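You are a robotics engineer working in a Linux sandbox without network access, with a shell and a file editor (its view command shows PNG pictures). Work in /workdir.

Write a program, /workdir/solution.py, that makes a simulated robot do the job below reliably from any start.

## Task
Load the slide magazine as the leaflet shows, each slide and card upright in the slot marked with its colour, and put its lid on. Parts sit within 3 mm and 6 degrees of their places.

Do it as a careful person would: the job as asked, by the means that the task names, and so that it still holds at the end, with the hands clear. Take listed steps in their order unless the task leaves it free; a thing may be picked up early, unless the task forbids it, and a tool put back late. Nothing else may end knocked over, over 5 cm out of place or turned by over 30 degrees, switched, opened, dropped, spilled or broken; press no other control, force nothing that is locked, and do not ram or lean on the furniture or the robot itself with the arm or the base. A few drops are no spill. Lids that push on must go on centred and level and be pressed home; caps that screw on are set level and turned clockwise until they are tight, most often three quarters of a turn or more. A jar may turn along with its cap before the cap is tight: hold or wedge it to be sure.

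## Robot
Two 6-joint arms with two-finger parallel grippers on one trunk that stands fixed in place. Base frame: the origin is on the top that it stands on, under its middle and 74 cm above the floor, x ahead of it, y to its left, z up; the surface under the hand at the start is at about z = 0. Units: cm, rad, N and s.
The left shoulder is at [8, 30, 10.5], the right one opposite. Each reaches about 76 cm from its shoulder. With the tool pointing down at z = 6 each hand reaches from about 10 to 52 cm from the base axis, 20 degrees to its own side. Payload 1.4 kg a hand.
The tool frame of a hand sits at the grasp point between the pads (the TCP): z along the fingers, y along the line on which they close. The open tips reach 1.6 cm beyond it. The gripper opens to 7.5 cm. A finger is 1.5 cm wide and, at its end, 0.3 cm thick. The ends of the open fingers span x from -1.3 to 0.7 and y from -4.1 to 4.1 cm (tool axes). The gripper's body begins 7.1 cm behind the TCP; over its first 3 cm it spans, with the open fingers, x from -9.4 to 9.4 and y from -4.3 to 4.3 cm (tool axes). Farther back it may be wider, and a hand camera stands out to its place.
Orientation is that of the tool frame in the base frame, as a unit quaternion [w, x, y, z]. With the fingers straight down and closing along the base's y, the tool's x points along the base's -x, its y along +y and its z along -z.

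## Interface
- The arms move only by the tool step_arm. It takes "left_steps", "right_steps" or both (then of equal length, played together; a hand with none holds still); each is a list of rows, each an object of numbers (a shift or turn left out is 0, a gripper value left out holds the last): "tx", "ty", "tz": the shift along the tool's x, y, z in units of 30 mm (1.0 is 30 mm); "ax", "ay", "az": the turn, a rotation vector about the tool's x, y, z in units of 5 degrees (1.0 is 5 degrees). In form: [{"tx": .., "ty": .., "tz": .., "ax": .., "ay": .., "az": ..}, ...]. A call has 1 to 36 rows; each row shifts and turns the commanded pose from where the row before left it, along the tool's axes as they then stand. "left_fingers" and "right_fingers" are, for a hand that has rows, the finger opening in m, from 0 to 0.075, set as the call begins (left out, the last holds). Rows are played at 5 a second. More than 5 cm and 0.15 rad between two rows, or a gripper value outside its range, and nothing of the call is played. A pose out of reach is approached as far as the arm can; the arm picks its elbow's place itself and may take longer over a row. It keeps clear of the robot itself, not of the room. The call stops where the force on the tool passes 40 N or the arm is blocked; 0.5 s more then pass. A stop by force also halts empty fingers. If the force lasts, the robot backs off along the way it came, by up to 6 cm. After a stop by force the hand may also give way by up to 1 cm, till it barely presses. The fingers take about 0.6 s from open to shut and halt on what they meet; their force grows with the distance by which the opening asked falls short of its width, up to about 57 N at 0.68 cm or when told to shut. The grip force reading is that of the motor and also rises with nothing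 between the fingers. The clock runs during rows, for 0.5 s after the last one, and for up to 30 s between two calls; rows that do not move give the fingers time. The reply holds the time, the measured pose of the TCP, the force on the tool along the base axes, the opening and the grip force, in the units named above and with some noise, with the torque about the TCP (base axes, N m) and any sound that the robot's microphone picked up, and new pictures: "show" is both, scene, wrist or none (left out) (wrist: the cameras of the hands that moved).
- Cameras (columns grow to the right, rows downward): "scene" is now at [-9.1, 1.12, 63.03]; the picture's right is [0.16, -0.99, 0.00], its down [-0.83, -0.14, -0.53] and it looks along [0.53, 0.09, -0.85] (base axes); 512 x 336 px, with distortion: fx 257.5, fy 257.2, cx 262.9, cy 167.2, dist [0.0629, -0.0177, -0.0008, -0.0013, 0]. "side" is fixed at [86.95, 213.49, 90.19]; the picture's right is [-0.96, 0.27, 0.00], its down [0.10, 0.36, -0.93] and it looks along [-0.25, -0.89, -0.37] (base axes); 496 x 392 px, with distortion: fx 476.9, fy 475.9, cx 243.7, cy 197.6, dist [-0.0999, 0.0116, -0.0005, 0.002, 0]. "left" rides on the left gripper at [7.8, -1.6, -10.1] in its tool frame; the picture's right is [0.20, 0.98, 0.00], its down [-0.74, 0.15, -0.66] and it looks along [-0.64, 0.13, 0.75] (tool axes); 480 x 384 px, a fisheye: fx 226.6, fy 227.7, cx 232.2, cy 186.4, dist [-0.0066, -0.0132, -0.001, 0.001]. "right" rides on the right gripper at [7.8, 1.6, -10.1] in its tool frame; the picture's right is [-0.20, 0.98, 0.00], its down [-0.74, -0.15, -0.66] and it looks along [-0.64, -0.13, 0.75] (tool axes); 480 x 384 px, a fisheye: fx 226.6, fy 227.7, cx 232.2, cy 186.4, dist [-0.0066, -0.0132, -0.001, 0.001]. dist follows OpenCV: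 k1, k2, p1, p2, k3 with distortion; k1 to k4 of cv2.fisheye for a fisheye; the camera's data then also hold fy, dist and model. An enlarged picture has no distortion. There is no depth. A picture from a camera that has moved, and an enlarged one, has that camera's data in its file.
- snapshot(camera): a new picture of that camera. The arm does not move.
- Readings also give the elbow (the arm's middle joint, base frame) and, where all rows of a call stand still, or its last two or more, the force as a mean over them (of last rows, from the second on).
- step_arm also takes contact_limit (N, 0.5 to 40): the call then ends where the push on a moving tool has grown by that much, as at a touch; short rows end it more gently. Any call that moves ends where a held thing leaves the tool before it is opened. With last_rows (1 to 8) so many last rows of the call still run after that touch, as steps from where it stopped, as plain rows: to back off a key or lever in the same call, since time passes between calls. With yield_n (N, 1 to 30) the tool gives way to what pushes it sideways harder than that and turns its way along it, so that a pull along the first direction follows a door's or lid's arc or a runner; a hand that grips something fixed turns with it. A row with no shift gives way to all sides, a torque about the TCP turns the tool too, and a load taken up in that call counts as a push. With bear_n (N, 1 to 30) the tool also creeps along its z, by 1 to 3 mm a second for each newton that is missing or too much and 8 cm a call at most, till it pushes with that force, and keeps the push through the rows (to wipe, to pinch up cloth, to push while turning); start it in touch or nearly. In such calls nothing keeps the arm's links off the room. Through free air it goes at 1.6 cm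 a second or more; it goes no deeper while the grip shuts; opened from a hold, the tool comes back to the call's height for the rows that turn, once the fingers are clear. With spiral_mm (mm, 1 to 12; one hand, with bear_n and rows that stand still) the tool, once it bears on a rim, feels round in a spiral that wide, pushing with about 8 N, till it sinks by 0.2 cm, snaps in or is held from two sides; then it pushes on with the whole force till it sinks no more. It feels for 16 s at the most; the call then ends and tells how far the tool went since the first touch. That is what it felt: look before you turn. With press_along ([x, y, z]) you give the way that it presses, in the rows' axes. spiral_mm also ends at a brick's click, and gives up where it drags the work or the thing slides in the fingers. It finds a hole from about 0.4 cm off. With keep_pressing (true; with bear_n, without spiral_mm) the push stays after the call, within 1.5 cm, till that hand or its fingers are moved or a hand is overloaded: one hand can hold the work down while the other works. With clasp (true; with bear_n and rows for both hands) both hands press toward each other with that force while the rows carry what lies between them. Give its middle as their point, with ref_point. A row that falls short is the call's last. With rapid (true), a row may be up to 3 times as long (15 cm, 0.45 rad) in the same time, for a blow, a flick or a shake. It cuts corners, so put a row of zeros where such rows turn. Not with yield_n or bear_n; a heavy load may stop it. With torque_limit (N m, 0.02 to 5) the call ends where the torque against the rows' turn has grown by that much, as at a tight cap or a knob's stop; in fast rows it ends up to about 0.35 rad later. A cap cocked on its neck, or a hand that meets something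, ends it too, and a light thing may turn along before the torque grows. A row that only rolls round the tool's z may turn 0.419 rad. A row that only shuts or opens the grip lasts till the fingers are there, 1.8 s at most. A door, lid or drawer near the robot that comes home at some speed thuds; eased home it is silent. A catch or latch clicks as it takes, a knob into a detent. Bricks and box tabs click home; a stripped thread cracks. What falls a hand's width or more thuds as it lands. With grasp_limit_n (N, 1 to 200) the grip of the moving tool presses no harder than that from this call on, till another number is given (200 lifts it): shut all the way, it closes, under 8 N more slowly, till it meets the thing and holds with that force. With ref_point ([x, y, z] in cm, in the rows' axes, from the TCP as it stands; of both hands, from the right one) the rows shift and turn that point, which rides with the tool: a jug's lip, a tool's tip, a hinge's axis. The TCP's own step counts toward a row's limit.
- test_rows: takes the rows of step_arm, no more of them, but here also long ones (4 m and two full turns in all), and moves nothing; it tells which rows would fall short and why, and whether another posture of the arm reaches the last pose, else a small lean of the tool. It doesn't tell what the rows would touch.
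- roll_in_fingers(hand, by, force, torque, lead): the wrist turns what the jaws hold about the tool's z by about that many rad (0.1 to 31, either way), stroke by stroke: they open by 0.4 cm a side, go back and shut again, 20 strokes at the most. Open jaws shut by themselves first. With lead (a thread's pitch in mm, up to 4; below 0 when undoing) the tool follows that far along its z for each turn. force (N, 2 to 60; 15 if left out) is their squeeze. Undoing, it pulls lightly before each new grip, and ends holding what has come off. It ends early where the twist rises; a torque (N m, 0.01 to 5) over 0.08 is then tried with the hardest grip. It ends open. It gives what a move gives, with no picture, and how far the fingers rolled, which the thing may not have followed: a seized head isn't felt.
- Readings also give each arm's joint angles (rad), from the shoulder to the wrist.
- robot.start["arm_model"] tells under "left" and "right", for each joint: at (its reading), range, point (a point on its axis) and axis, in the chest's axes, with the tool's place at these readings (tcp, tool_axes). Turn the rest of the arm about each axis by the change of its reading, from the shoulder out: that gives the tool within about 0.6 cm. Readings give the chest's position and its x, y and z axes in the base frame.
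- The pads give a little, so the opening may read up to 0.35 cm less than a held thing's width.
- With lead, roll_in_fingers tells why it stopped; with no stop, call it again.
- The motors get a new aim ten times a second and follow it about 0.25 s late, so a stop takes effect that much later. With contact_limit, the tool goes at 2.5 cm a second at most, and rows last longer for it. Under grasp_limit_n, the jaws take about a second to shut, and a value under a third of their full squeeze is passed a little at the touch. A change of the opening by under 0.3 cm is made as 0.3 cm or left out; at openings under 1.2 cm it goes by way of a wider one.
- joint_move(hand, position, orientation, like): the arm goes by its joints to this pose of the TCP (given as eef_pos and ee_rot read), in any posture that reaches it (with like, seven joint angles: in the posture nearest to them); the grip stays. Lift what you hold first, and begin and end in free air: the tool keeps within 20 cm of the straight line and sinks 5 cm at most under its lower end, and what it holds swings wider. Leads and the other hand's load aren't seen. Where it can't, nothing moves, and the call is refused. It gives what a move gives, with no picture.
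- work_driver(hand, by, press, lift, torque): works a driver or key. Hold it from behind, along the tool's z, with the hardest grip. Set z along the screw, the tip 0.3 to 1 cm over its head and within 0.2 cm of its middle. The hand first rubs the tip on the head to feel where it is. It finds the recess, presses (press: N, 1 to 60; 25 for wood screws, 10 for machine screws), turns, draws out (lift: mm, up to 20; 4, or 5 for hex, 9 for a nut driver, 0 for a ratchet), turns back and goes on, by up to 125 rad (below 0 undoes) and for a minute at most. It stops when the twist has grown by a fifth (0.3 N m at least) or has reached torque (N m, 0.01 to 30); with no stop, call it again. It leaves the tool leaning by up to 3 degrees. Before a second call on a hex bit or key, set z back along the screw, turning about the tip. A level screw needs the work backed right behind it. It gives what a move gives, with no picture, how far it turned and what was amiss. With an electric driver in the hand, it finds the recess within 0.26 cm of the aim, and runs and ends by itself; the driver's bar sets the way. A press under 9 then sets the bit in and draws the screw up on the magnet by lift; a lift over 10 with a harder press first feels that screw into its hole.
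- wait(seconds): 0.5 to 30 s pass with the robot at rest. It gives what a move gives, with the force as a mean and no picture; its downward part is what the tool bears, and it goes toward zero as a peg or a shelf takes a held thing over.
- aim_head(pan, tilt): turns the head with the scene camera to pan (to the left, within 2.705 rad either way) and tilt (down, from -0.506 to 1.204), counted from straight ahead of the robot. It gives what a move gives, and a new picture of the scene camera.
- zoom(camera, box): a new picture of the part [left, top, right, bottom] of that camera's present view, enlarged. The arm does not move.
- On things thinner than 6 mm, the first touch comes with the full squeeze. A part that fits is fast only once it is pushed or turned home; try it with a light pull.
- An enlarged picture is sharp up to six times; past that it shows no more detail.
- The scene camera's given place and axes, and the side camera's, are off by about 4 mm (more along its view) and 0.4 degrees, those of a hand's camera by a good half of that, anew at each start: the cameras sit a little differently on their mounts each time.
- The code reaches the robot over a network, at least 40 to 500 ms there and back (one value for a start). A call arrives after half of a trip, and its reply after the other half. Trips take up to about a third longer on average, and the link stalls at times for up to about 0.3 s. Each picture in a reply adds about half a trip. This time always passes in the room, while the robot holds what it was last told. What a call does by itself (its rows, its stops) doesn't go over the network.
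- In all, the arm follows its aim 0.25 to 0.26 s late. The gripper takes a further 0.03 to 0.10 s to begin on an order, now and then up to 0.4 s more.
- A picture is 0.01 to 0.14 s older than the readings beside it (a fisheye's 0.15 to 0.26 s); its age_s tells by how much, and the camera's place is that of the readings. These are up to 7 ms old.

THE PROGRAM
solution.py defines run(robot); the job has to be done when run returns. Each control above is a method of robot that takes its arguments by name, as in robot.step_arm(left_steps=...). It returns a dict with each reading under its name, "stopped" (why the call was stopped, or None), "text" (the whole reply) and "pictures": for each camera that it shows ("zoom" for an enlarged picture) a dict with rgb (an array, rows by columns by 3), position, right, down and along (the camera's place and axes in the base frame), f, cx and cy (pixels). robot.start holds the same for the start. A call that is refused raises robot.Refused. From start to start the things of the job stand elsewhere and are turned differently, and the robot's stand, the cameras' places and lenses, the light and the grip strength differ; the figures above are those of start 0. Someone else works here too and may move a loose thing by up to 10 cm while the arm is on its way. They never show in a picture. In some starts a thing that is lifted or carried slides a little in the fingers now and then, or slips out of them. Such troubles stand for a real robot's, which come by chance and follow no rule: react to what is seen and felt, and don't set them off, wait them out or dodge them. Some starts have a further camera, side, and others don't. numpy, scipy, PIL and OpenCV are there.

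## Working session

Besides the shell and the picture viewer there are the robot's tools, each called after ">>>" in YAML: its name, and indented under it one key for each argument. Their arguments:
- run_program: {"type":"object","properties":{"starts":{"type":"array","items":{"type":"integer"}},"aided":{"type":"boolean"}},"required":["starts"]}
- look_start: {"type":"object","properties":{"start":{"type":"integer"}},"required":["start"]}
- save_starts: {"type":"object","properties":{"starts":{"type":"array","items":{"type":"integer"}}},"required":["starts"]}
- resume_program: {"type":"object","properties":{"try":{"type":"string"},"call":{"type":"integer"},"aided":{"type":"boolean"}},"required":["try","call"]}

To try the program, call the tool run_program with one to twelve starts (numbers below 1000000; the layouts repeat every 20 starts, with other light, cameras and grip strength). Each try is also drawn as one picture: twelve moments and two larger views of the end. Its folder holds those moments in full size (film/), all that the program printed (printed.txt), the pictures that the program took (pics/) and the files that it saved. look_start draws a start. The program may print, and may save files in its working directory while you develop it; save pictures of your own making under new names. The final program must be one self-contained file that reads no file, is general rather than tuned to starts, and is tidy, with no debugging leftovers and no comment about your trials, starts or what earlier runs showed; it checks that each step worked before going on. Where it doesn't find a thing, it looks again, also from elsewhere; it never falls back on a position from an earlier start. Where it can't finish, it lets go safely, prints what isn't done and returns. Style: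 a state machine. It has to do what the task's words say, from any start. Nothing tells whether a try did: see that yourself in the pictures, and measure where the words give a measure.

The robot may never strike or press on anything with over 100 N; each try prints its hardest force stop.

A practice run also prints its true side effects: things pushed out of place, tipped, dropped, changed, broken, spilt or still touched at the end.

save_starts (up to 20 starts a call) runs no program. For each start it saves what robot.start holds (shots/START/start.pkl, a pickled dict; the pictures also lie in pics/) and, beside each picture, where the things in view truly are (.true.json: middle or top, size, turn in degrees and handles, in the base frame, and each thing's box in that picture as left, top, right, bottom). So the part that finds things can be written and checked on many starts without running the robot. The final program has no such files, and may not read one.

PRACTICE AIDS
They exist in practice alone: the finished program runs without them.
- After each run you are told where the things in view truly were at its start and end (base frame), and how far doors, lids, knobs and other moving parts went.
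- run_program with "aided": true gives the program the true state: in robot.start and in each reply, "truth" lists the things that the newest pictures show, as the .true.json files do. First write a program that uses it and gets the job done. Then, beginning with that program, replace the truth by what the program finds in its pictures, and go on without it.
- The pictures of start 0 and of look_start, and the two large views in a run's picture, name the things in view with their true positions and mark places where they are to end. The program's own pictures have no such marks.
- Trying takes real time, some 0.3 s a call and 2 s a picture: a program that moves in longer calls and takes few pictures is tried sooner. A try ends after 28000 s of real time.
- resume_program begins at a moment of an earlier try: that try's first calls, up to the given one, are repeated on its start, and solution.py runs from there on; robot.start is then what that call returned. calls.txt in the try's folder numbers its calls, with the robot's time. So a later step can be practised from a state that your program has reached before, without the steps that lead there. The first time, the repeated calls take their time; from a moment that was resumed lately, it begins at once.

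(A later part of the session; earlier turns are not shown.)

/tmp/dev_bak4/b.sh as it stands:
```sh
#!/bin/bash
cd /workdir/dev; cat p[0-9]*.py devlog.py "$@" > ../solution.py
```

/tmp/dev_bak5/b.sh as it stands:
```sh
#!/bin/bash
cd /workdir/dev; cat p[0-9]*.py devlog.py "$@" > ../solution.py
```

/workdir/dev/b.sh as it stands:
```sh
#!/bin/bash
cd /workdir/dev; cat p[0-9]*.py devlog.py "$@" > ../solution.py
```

```bash
cd /workdir/dev; cat p7_cell.py p8_plan.py; cat devlog.py | head -120
```

```text
# ---------------------------------------------------------------- the work place

STANDING = spread_of([1.2, 1.2, 0.01], [0.03, 0.03, 6])
JOSTLED = spread_of([0.08, 0.08, 0], [0, 0, 0.4])
IN_GROOVE = carried(spread_of([0.16, 0.03, 0.02], [0.7, 0.3, 0.4]), shift(0, 0, 2))
CRUISE = 7.8
PARKED, LOOKOUT = np.array([[0.0, -0.45, 1.35, 0.9, np.pi / 2, 0.0], [0.0, -0.2, 1.6, 1.42, np.pi / 2, 0.0]])
POST = [Box.spanning((-5.2, -5.2, 0), (5.2, 5.2, 5.5)), Box(pose(turn([0, -0.2, 0]), (-6, 0, 32)), (2.6, 2.6, 33))]


class Cell:
    """The robot and the things round it: looking at them, and moving between them."""

    def __init__(self, robot):
        self.robot, self.belief, self.things, self.leaflet = robot, Belief(), [], None
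        self.head, self.overview = Head(robot, self.belief), None
        self.arms = [Arm(robot, hand, self.belief) for hand in ("left", "right")]

    def other(self, arm):
        return self.arms[1 - self.arms.index(arm)]

    def hiding(self, viewer, shown):
        """The boxes, in the camera's frame, that may hide the things to be shown."""
        boxes = [box for thing in self.things if thing not in shown for box in thing.boxes()]
        if viewer is self.head:
            balls = [ball for arm in self.arms for ball in zip(*arm.balls(arm.q))]
            boxes += [Box(shift(*centre), [0.8 * radius] * 3) for centre, radius in balls if radius > 2]
        else:
            boxes += viewer.boxes()
        back = inv(viewer.eye)
        return [box.at(back).grown(-0.02) for box in boxes]

    def outline(self, thing):
        """The shape to look for, and the things in it; a rack counts with its slides."""
        slides = [other for other in self.things if other.holder is thing and thing.name == "rack"]
        return loaded(thing.shape, [(s.name, s.local) for s in slides]) if slides else thing.shape, [thing] + slides

    def see(self, viewer, picture, thing, least, doubt=None):
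        """Learns from a picture where a thing is, which may have moved within doubt; tells whether it was there."""
        sight = viewer.keys + thing.keys, lambda: inv(viewer.eye) @ thing.T
        (T, _, spread), (shape, shown) = self.belief.expect(*sight), self.outline(thing)
        fitter = Fitter(picture, shape, T, self.hiding(viewer, shown))
        match = fitter.find(spread)
        away = untwist(inv(T) @ match.T)
        unlikely = away @ np.linalg.solve(spread, away) > 30
        if doubt is not None:
            moved = fitter.find(spread + doubt)
            lead = -0.05 if unlikely else 0.07
            if moved.score > max(least, match.score - 0.03) and moved.merit > match.merit + lead:
                if apart(T, moved.T)[0] > 4 * max(1, viewer.doubt):
                    return False
                self.belief.loosen(thing, 2 * doubt)
                match = moved
        if match.score > least:
            self.belief.learn(*sight, match)
        return match.score > least

    def on_table(self, points):
        """Whether the first view of the table showed its top at these points."""
        uv = self.overview.project(points * [1, 1, 0])
        shades = self.overview.sample(uv) / self.overview.cast() / TOP
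        return self.overview.inside(uv).all() and (np.ptp(shades, axis=1) < 0.22 * shades.mean(1)).all()

    def obstacles(self, arm, things):
        boxes = POST + [Box(shift(*other.chain.foot), (4.2, 4.2, 7)) for other in self.arms]
        boxes += [box for thing in things if thing.holder is not arm for box in thing.boxes()]
        if self.leaflet:
            wall = Box.spanning((-90, 33, 0), (90, 60, 120)).at(self.leaflet.T)
            boxes += [box.grown(0.8) for box in self.leaflet.boxes()] + [wall]
        return boxes

    def clearance(self, arm, q, things=(), floor=0.0, opening=None, alone=False):
        """The least gap (cm) round the arm at these joint angles; the upper arm's foot is left out."""
        centres, radii = arm.balls(q, opening)
        own, own_radii = centres[..., :5, :], radii[:5]
        centres, radii = centres[..., 2:, :], radii[2:]
        gaps = centres[..., 2] - floor
        low, high = centres.reshape(-1, 3).min(0) - 9, centres.reshape(-1, 3).max(0) + 9
        for box in self.obstacles(arm, things):
            corners = box.corners()
            if (corners.max(0) > low).all() and (corners.min(0) < high).all():
                gaps = np.minimum(gaps, box.distance(centres))
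        other = self.other(arm)
        for centre, radius in zip(*[part[:18] for part in other.balls(PARKED if alone else other.q)]):
            gaps = np.minimum(gaps, np.linalg.norm(centres - centre, axis=-1) - radius - 3)
        inner = np.linalg.norm(centres[..., 11:, None, :] - own[..., None, :, :], axis=-1) - own_radii - 2.2
        gaps[..., 11:] = np.minimum(gaps[..., 11:], inner.min(-1))
        return (gaps - radii).min(-1)

    def free(self, arm, T):
        q, room = arm.solve(T)
        return room > 0.05 and self.clearance(arm, q, self.things) > 0.3

    def route(self, arm, goal, opening):
        """A short joint path to the goal that keeps, where it can, above all that stands on the table."""
        start, random = arm.q, np.random.default_rng(0)

        def gaps(path):
            return np.array([25 * arm.room(path), self.clearance(arm, path, self.things, opening=opening),
                             self.clearance(arm, path, floor=CRUISE, opening=opening)])

        def judge(vias):
            way = np.array([start, *vias, goal])
            path = np.vstack([np.linspace(a, b, 2 + int(np.abs(b - a).max() / 0.05))[:-1] for a, b in zip(way, way[1:])]
                             + [goal])
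            away = np.abs(path[:, None] - [start, goal]).max(-1)
            wanted = np.minimum(1.2, (ends[:, None] - 0.3 + np.multiply.outer([5, 6, 3], away)).min(-1))
            lack = np.maximum(wanted - gaps(path), 0).max(1)
            return lack @ [5, 5, 1] + 2 * np.linalg.norm(np.diff(way, axis=0), axis=1).sum(), lack, vias, path

        ends = gaps(np.array([start, goal]))
        cost, lack, vias, path = judge(np.linspace(start, goal, 5)[[1, 3]])
        for attempt in range(400):
            if not lack.any():
                break
            upward = np.array([0, -0.5, 0, -0.2, 0, 0]) * (attempt % 2)
            aside = random.normal(size=6) * [0.2, 0.4, 0.5, 0.6, 0.4, 0.2] + upward
            trial = judge(vias + np.outer(random.choice([0, 1, 1], 2), aside) * random.uniform(0.2, 1) ** 2)
            if trial[0] < cost:
                cost, lack, vias, path = trial
        if lack[:2].max() > 0.6 or ends[:2, 1].min() < -0.5:
            raise Trouble(f"the {arm.hand} arm finds no free way")
        return path

    def travel(self, arm, goal, opening=None):
        if not arm.in_step:
            arm.sync()
        arm.follow(self.route(arm, goal, opening), opening=opening)

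    def park(self, *arms):
        for arm in arms:
            if np.abs(PARKED - arm.q).max() > 0.2:
                self.travel(arm, PARKED)

    def lookouts(self):
        """Brings one camera after another to a view of the table."""
        for pan in (0, 0.7, -0.7):
            self.head.aim(pan, 1.0)
            yield self.head
        for arm in self.arms:
            for swing in (-0.9, 0, 0.9):
                if self.clearance(arm, LOOKOUT + swing * SWING, self.things) > 3:
                    self.travel(arm, LOOKOUT + swing * SWING)
                    yield arm
            self.park(arm)

    def vacant(self, viewer, points, things):
        """Whether these points lie outside the things and aren't hidden by an arm."""
        return np.all([seen(apply(inv(viewer.eye), points), self.hiding(viewer, self.things))]
                      + [thing.boxes()[0].distance(points) > 2 for thing in things], axis=0)

    def seek(self, name, shape, avoid, margin=3.3, yaw=6):
        """Looks for a thing from one place after another, and gives its pose."""
        for viewer in self.lookouts():
            picture, eye, leads = viewer.picture(), viewer.eye, []
            spread = spread_of([1.5, 1.5, viewer.doubt], [viewer.doubt, viewer.doubt, yaw])
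            for T in sweep(picture, eye, shape, lambda points: self.vacant(viewer, points, avoid), 6, margin):
                match = Fitter(picture, shape, inv(eye) @ T).find(spread, keep=1, tries=1000)
                leads.append((match.merit, levelled(eye @ match.T)))
            for _, T in sorted(leads, key=lambda lead: -lead[0])[:3]:
                if not viewer.faces(T):
                    continue
                close = viewer.picture(apply(T, shape.corners() * 1.15))
                ways = [Fitter(close, shape, inv(viewer.eye) @ T @ F).find(spread) for F in (np.eye(4), HALF_TURN)]
                best = max(ways, key=lambda m: m.merit)
                if best.score > 0.45 and best.colour > 0.4:
                    T = levelled(viewer.eye @ best.T)
                    self.park(*self.arms)
                    return T
        raise Trouble(f"the {name} isn't in sight")

# ---------------------------------------------------------------- parts, grips and plans

PADS = shift(0, 0, 1)
TILTS = np.radians(np.arange(-45, 76, 5))


class Grip:
    """A way to hold a part: the fingertips reach down to the level low, tilted about the line that they close on."""

    def __init__(self, yaw, tilt, along, low, width, opening, force, cost):
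        R = turn([0, tilt, 0]) @ np.diag([1.0, -1, -1])
        self.T = flat(0, 0, yaw) @ pose(R, (along, 0, low + 0.65 * abs(np.sin(tilt))) - R @ (0.08, 0, TIP))
        self.width, self.opening, self.force, self.cost = width, opening, force, cost + (tilt - 0.2) ** 2

    def spread(self, cm, degrees):
        """The spread of a held part's pose that goes with this spread between the pads."""
        return carried(spread_of(cm, degrees), inv(self.T @ PADS))


def families(yaw, *rest):
    """Two families of grips, with the camera on either side; those of one family differ only in their tilt."""
    return [[Grip(yaw + side, tilt, *rest) for tilt in TILTS] for side in (0, np.pi)]


class Part(Thing):
    """A thing that goes to its seat on the magazine.

    Heights are those of its foot above the seat: at clear it moves freely, at mouth it enters, and at free it is let
    go. It comes down by way of the heights and side steps in descent, which keep it off the slides that are in.
    """

    def __init__(self, *thing):
        super().__init__(*thing)
        self.status, self.failed, self.origin = "waiting", [], None

    @property
    def title(self):
        return self.name if self.name in ("lid", "card") else self.name + " slide"

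    def surroundings(self, margin):
        return apply(self.T, self.shape.boxes[0].grown(margin).corners())

    def rise(self, T):
        """How far it has to be lifted from the pose T to pass over everything."""
        return CRUISE + 0.4 - apply(T, self.shape.corners())[:, 2].min()


class Slide(Part):
    foot, clear, mouth, free, descent = np.array([0, 0, -SLIDE[2]]), 3.7, 2.0, 1.0, ((4.3, -1.4), (3.7, -0.6))
    seating_force, seated = 3, carried(spread_of([0.06, 0.03, 0.03], [1.2, 0.5, 0.5]), shift(0, 0, 1.6))

    def __init__(self, belief, k, *place):
        super().__init__(belief, ORDER[k], slide_shape(ORDER[k]), *place)
        self.seat = slot(k)

    def sequels(self, way, ways):
        """The ways in which it can be taken on from the table: it only stands between fingers on its faces."""
        return [way] if way.grips[0].width < 1 else []

    def grips(self):
        """By its faces or its edges; among the others in the magazine only by its faces, with the fingers close."""
        if isinstance(self.holder, Thing) and self.holder.name == "magazine":
            return families(0, 0, 1.4, 0.3, 1.3, 30, 0)
        force, cost = (3, 6) if self.name == "card" else (15, 3)
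        return (families(0, 0, 1.4, 0.3, 2.4, 30, 0) + families(0, 1.5, 1.4, 0.3, 2.4, 30, 0.4)
                + families(np.pi / 2, 0, 1.3, 5.0, 7.0, force, cost))


class Lid(Part):
    foot, clear, mouth, free, descent, seat = np.zeros(3), 5.6, 1.4, 0.45, ((5.6, 0.0),), LID_SEAT
    seating_force, seated = 25, spread_of([0.04, 0.04, 0.3], [1.5, 2, 0.4])

    def sequels(self, way, ways):
        return ways

    def grips(self):
        return families(np.pi / 2, 0, 5.85, 1.2, 4.0, 50, 0) + families(0, 0, 5.85, 5.0, 7.5, 50, 0.6)


class Plan:
    """An arm takes a part by a grip to a seat, on a base or else on the table; then another plan may follow."""

    def __init__(self, arm, part, grip, base, seat, cost):
        self.arm, self.part, self.grip, self.base, self.seat = arm, part, grip, base, seat
        self.cost, self.then, self.tries, self.taps = cost, None, 0, 0

    def taking(self, height=0.0):
        return shift(0, 0, height) @ self.part.T @ self.grip.T

    def placing(self, height=0.0, aside=0.0):
        held = inv(self.part.local) if self.part.holder is self.arm else self.grip.T
        return (self.base.T if self.base else np.eye(4)) @ shift(0, aside, height) @ self.seat @ held

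    def foot(self):
        """The held part's foot, in the tool frame."""
        return apply(self.part.local, self.part.foot)

    def offset(self):
        """Where the held part's foot is from its place, along the seat's axes."""
        return apply(inv(self.placing() @ self.part.local) @ self.part.T, self.part.foot) - self.part.foot

    def hover(self):
        """The tool's pose from which a dip takes the part's foot through the mouth of its seat."""
        arm = self.arm
        q = arm.solve(self.placing(self.part.mouth))[0]
        return arm.chain.forward(q - SHOULDER * max(0.018, 0.5 / arm.lever(q, self.foot()))) @ arm.mount

    def lower(self, goal):
        """Lowers the held part to this height in a few dips, unless the arm stalls."""
        arm, mouth = self.arm, self.part.mouth
        lever = arm.lever(arm.q, self.foot())
        for _ in range(5):
            height = self.offset()[2]
            if height < goal + 0.25:
                break
            if height > mouth or lever > 28:
                arm.dip(self.foot(), height - max(goal, min(mouth - 0.01 * lever, height - 0.02 * lever)))
            else:
                arm.nudge(self.placing(max(goal, height - 0.5)), self.foot(), 0.15)
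            if arm.stalled():
                break

    def leave(self):
        """From now on the part is taken to stand in its seat."""
        self.part.put(self.seat, self.part.seated, self.base)
        self.part.status = "placed"

    def holds(self):
        return abs(self.arm.opening + 0.03 - 0.98 * self.grip.width) < 0.17 + 0.03 * self.grip.width


class Way:
    """What it costs one arm to handle a part with each grip of a family."""

    def __init__(self, cell, part, arm, grips):
        self.cell, self.part, self.arm, self.grips = cell, part, arm, grips
        self.others = [thing for thing in cell.things if thing is not part]
        self.seats, magazine = (part.seat, part.seat @ HALF_TURN), cell.magazine.T
        far = max(0, np.linalg.norm(magazine[:3, 3] - arm.chain.foot) - 40) / 10
        places = [magazine @ shift(0, aside, height) for height, aside in ((part.free + 0.5, 0), part.descent[0])]
        self.seating = np.array([self.effort(places @ seat, grips[0].width) for seat in self.seats])
        self.seating += far + 0.5 * (not arm.tuned)

    def effort(self, poses, opening):
        """How hard it is to hold the part at these poses, and to lift it from the last one over everything."""
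        held, top = np.array([grip.T for grip in self.grips]), shift(0, 0, self.part.rise(poses[-1])) @ poses[-1]
        q, room = self.arm.solve(np.array([T @ held for T in (*poses, top)]))
        gap, reached = np.full(room.shape, -1.0), room > 0
        if reached.any():
            gap[reached] = self.cell.clearance(self.arm, q[reached], self.others, opening=opening, alone=True)
        barred = (room < 0.02) | (gap < -0.4) if self.arm.held else (room < 0.06) | (gap < 0)
        cost = np.where(barred, np.inf, 0.05 / np.maximum(room, 0.01) + 0.3 / np.maximum(gap + 0.2, 0.05))
        return cost[:-1].max(0) + np.minimum(0.3 * cost[-1], 1.5)

    def taking(self, T):
        failed = [plan.grip.T for plan in self.part.failed if plan.arm is self.arm]
        costs = [grip.cost + 0.5 * sum(apart(grip.T, other)[1] < 0.2 for other in failed) for grip in self.grips]
        return self.effort((T, shift(0, 0, 3) @ T), self.grips[0].opening) + costs

    def holding(self, plan):
        """No cost for the grip that a plan has the part in, and no way to the others."""
        return np.where([plan.arm is self.arm and np.allclose(grip.T, plan.grip.T) for grip in self.grips], 0, np.inf)

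    def onward(self, costs):
        """The best plan to the part's seat, where each grip has cost this much so far."""
        total = self.seating + costs
        seat, grip = np.unravel_index(total.argmin(), total.shape)
        return Plan(self.arm, self.part, self.grips[grip], self.cell.magazine, self.seats[seat], total.min())

    def stopovers(self, costs):
        """Plans that stand the part on the bare table, in easy reach."""
        chain, boxes = self.arm.chain, self.cell.obstacles(self.arm, self.others)
        half = self.part.shape.boxes[0].half[:2] + 2
        footprint = grid(*np.outer(half, np.linspace(-1, 1, 5)), [0])
        swings, yaws = chain.side * np.arange(-0.8, 1.1, 0.2), np.arange(8) * np.pi / 4
        for reach, swing, yaw in grid([24, 30, 36, 42], swings, yaws):
            spot = flat(*apply(flat(*chain.foot[:2], swing), (reach, 0, 0))[:2], swing + yaw, -self.part.foot[2])
            points = apply(spot, footprint) * [1, 1, 0]
            if all(box.distance(points).min() > 1 for box in boxes) and self.cell.on_table(points):
                total = costs + self.taking(spot)
                if total.min() < np.inf:
                    yield Plan(self.arm, self.part, self.grips[total.argmin()], None, spot, total.min())


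def cheapest(plans):
    return min(plans, key=lambda plan: plan.cost)


def best_plan(cell, part, plan=None, final=True):
    """The best plan for a part, from where it stands or from the grip of a plan; if not final, just to the table."""
    ways = [Way(cell, part, arm, grips) for arm in cell.arms for grips in part.grips()]
    starts = {way: way.holding(plan) if plan else way.taking(part.T) for way in ways}
    plans = [way.onward(starts[way]) for way in ways if final]
    if all(plan.cost == np.inf for plan in plans):
        for way in ways:
            sequels = [sequel for sequel in part.sequels(way, ways) if sequel.seating.min() < np.inf]
            for stop in way.stopovers(starts[way]) if starts[way].min() < np.inf and (sequels or not final) else ():
                if final:
                    stop.then = cheapest(sequel.onward(sequel.taking(stop.seat)) for sequel in sequels)
                    stop.cost += stop.then.cost
                plans.append(stop)
    plans = [plan for plan in plans if plan.cost < np.inf]
    if not plans:
        raise Trouble(f"the {part.title} can't be brought to its place")
    return cheapest(plans)


# ---- dev logging
import time, pickle as _pickle, os as _os, traceback as _tb, io as _io
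np.set_printoptions(suppress=True,linewidth=170)
_D=dict(n=0,clock=0,truth=None,fits=[],k=0)
def _log(*a):
    with open('log.txt','a') as f: print(f"[{_D['n']} {_D['clock']:.0f}s]",*a,file=f)
def _vec(T): return np.round(np.r_[T[:3,3],np.degrees(turn_of(T[:3,:3]))],2)
def _mr(v): return np.round(np.array(v)*1000).astype(int)
class _Rec:
    def __init__(s,robot): s._r=robot;s.start=robot.start;s.Refused=robot.Refused
    def __getattr__(s,name):
        f=getattr(s._r,name)
        def call(**kw):
            try: r=f(**kw)
            except s.Refused as e: _log('REFUSED',name,e);raise
            _D['n']+=1;_D['clock']=r.get('clock',_D['clock'])
            if r.get('truth'): _D['truth']=r['truth']
            if r.get('stopped'): _log('STOPPED',name,r['stopped'])
            t=[l for l in (r.get('text') or '').split('\n') if 'sound' in l or 'heard' in l]
            if t: _log('SOUND',t)
            _D['last']=r
            return r
        return call
class _P(_pickle.Pickler):
    def persistent_id(s,o):
        if isinstance(o,_Rec): return 'robot'
        if isinstance(o,type) and globals().get(o.__name__) is o and o.__module__==Job.__module__: return o.__name__
class _U(_pickle.Unpickler):
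    def persistent_load(s,k): return _D['robot'] if k=='robot' else globals()[k]
def _dump(o,f):
    def red(x): return (_new,(type(x),),x.__dict__)
    with open(f,'wb') as h: _P(h).dump(o)
_print=print
def print(*a,**k):
    if 'file' not in k: _log('PRINT',*a)
    _print(*a,**k)
_see=Cell.see;_find=Fitter.find
def _s(self,viewer,picture,thing,*a,**kw):
    _D['ctx']=(self,viewer,thing)
    try: return _see(self,viewer,picture,thing,*a,**kw)
    finally: _D['ctx']=None
Cell.see=_s
def _f(F,S,*a,**kw):
    t=time.process_time();m=_find(F,S,*a,**kw)
    if not _D.get('ctx'): return m
    self,viewer,thing=_D['ctx'];_D['k']+=1;w='W' if getattr(F,'used',0) else ' ';F.used=1;d=untwist(inv(F.T)@m.T)
    _log(f"  #{_D['k']} {w} {thing.name:8s} s={m.score:.2f} c={m.colour:.2f} n={F.pieces(m.T)[0][:,12].sum():.0f} d={_vec(inv(F.T)@m.T)} sd={np.round(np.sqrt(np.diag(S))[:3],2)} x2={d@np.linalg.solve(S,d):.0f}")
    _os.makedirs('fits',exist_ok=True);kids=self.outline(thing)[1][1:]
    np.savez(f"fits/{_D['k']:04d}",n=_D['n'],name=thing.name,T=F.T,S=S,fit=m.T,score=m.score,eye=viewer.eye,held=thing.holder is viewer,
        kids=[o.name for o in kids],kidT=[o.local for o in kids],hide=np.array([np.r_[b.T.ravel(),b.half] for b in F.hiding]))
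    return m
Fitter.find=_f
_nudge=Arm.nudge
def _n(self,T,point,*a,**kw):
    e=lambda:np.round(np.r_[apply(self.T,point)-apply(T,point),np.degrees(turn_of(self.T[:3,:3]@T[:3,:3].T))],2)
    b,q,l=e(),self.read,self.aim-self.read;r=_nudge(self,T,point,*a,**kw)
    _log('    nudge',b,'->',e(),_mr(self.read-q),'lag',_mr(l),_mr(self.aim-self.read),self.reply.get(self.hand+'_ft_force'));return r
Arm.nudge=_n
_pic=Arm.picture
def _p(self,*a):
    T=self.T;r=_pic(self,*a);d=self.T[:3,3]-T[:3,3]
    if np.abs(d).max()>.12: _log('    creep',np.round(d,2))
    return r
Arm.picture=_p
_dip=Arm.dip
def _d(self,point,down):
    j=_D['job'];p=j.plan;e=lambda:np.round(np.r_[p.offset(),_vec(inv(p.placing()@p.part.local)@p.part.T)[3:]],2)
    b,q,l=e(),self.read,self.aim-self.read;r=_dip(self,point,down)
    _log(f'    dip {down:.2f}',b,'->',e(),_mr(self.read-q),'lag',_mr(l),_mr(self.aim-self.read),_mr(self.lag[:,1]),self.reply.get(self.hand+'_ft_force'));return r
Arm.dip=_d
def _state(name):
    f=getattr(Job,name)
    def g(self,*a,**kw):
        p=self.plan;info=''
        if p:
            info=f'{p.arm.hand} {p.part.name} op={p.arm.opening}'
            if name=='approach': info+=f' grip={_vec(p.grip.T)} cost={p.cost:.2f} q={np.round(p.arm.solve(p.taking())[0],2)}'
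            if p.part.holder is p.arm or p.part.holder is p.base: info+=f' off={_vec(inv((p.base.T if p.base else np.eye(4))@p.seat)@p.part.T)}'
        if name=='choose' and p and p.part.status=='done': info+=' DONE'
        _log(name.upper(),info)
        if name=='choose' and _D.get('save',True):
            for o in [self.head.wide,self.overview]+[a.wide for a in self.arms]: o.blurs={}
            for a_ in self.arms: a_.reply={k:v for k,v in a_.reply.items() if k!='pictures'}
            _os.makedirs('cp',exist_ok=True);_dump(self,f"cp/{_D['n']}.pkl")
        if name in _HOOKS: 
            r=_HOOKS[name](self)
            if r is not None: return r or None
        return f(self,*a,**kw)
    setattr(Job,name,g)
_HOOKS={};_RESUME=None
for _s in STATES if 'STATES' in globals() else 'survey identify choose tune approach grasp carry align insert release recover relocate inspect search press finish tap tilt set_down give_up'.split():
    if hasattr(Job,_s): _state(_s)
def run(robot):
    r=_D['robot']=_Rec(robot);t=time.process_time()
    try:
        if _RESUME:
            job=_U(open(_RESUME,'rb')).load();_D['n']=int(_RESUME.split('/')[-1][:-4]);Job.start=lambda self:self.choose
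        else: job=Job(r)
        _D['job']=job;job.run()
    except Exception: _log(_tb.format_exc());print(_tb.format_exc()[-600:])
    _log('TRUTH',_D['truth'])
    _log('END cpu',time.process_time()-t)
_sbc=sort_by_colour
def sort_by_colour(m):
    r=_sbc(m);_log('    colours',r[0].tolist(),round(r[1],2),[len(x) for x in m]);return r
_route=Cell.route
def _r(self,arm,goal,opening):
    t=time.process_time();p=_route(self,arm,goal,opening);t=time.process_time()-t
    _log(f'    route {t:.1f}s len {np.linalg.norm(np.diff(p,axis=0),axis=1).sum():.2f}/{np.linalg.norm(p[0]-p[-1]):.2f} floor {self.clearance(arm,p,floor=CRUISE,opening=opening)[[0,-1]].round(1)} {self.clearance(arm,p,floor=CRUISE,opening=opening).min():.1f} things {self.clearance(arm,p,self.things,opening=opening).min():.1f}')
    return p
Cell.route=_r
```

```bash
cd /workdir/dev; ./b.sh; tail -3 ../solution.py; python3 -c "import ast;ast.parse(open('../solution.py').read())"; cat mall.sh; (time ./mall.sh 0 13 17) 2>&1 | tail -12; ls ../shots | tr '\n' ' '; ls ../runs | tail -3
```

```text
    _log(f'    route {t:.1f}s len {np.linalg.norm(np.diff(p,axis=0),axis=1).sum():.2f}/{np.linalg.norm(p[0]-p[-1]):.2f} floor {self.clearance(arm,p,floor=CRUISE,opening=opening)[[0,-1]].round(1)} {self.clearance(arm,p,floor=CRUISE,opening=opening).min():.1f} things {self.clearance(arm,p,self.things,opening=opening).min():.1f}')
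    return p
Cell.route=_r
#!/bin/bash
# mock over layouts; one line each
cd /workdir/dev
one(){ MOCKDIR=/tmp/mock$1 python3 mock.py $1 > /tmp/mock$1.out 2>&1; echo "$1: $(grep -c SET_DOWN /tmp/mock$1/log.txt) stops; $(grep APPROACH /tmp/mock$1/log.txt | python3 -c "
import sys,re
o=[]
for l in sys.stdin:
    w=l.split();g=[float(x) for x in re.search(r'grip=\[(.*?)\]',l)[1].split()];c=float(re.search(r'cost=(\S+)',l)[1])
    e=w[4]!='lid' and abs(g[3])>60 and abs(g[4])>60
    o.append(w[3][0]+('E' if e else '')+(f'({w[4][:3]} {c:.1f})' if c>2.5 else ''))
print(' '.join(o))") $(tail -3 /tmp/mock$1.out | tr '\n' ' ' | cut -c1-200)"; }
export -f one
printf '%s\n' "$@" | xargs -P2 -I{} bash -c 'one {}'
0: 0 stops; l l l l l l l l l l l l l l l The magazine is loaded and its lid is on. 
13: 0 stops; r r r r r l l l r l r r r r r The magazine is loaded and its lid is on. 
17: 5 stops; r r r r r r r rE(bla 4.2) r(tea 3.1) r r r rE(yel 5.6) r r(lid 5.1) l(lid 2.5) The magazine is loaded and its lid is on. 

real	0m27.752s
user	0m40.413s
sys	0m0.459s
0 1 10 11 12 13 14 15 16 17 18 2 3 4 5 6 7 8 9 030_start2811
030_start2912
031_start2310
```

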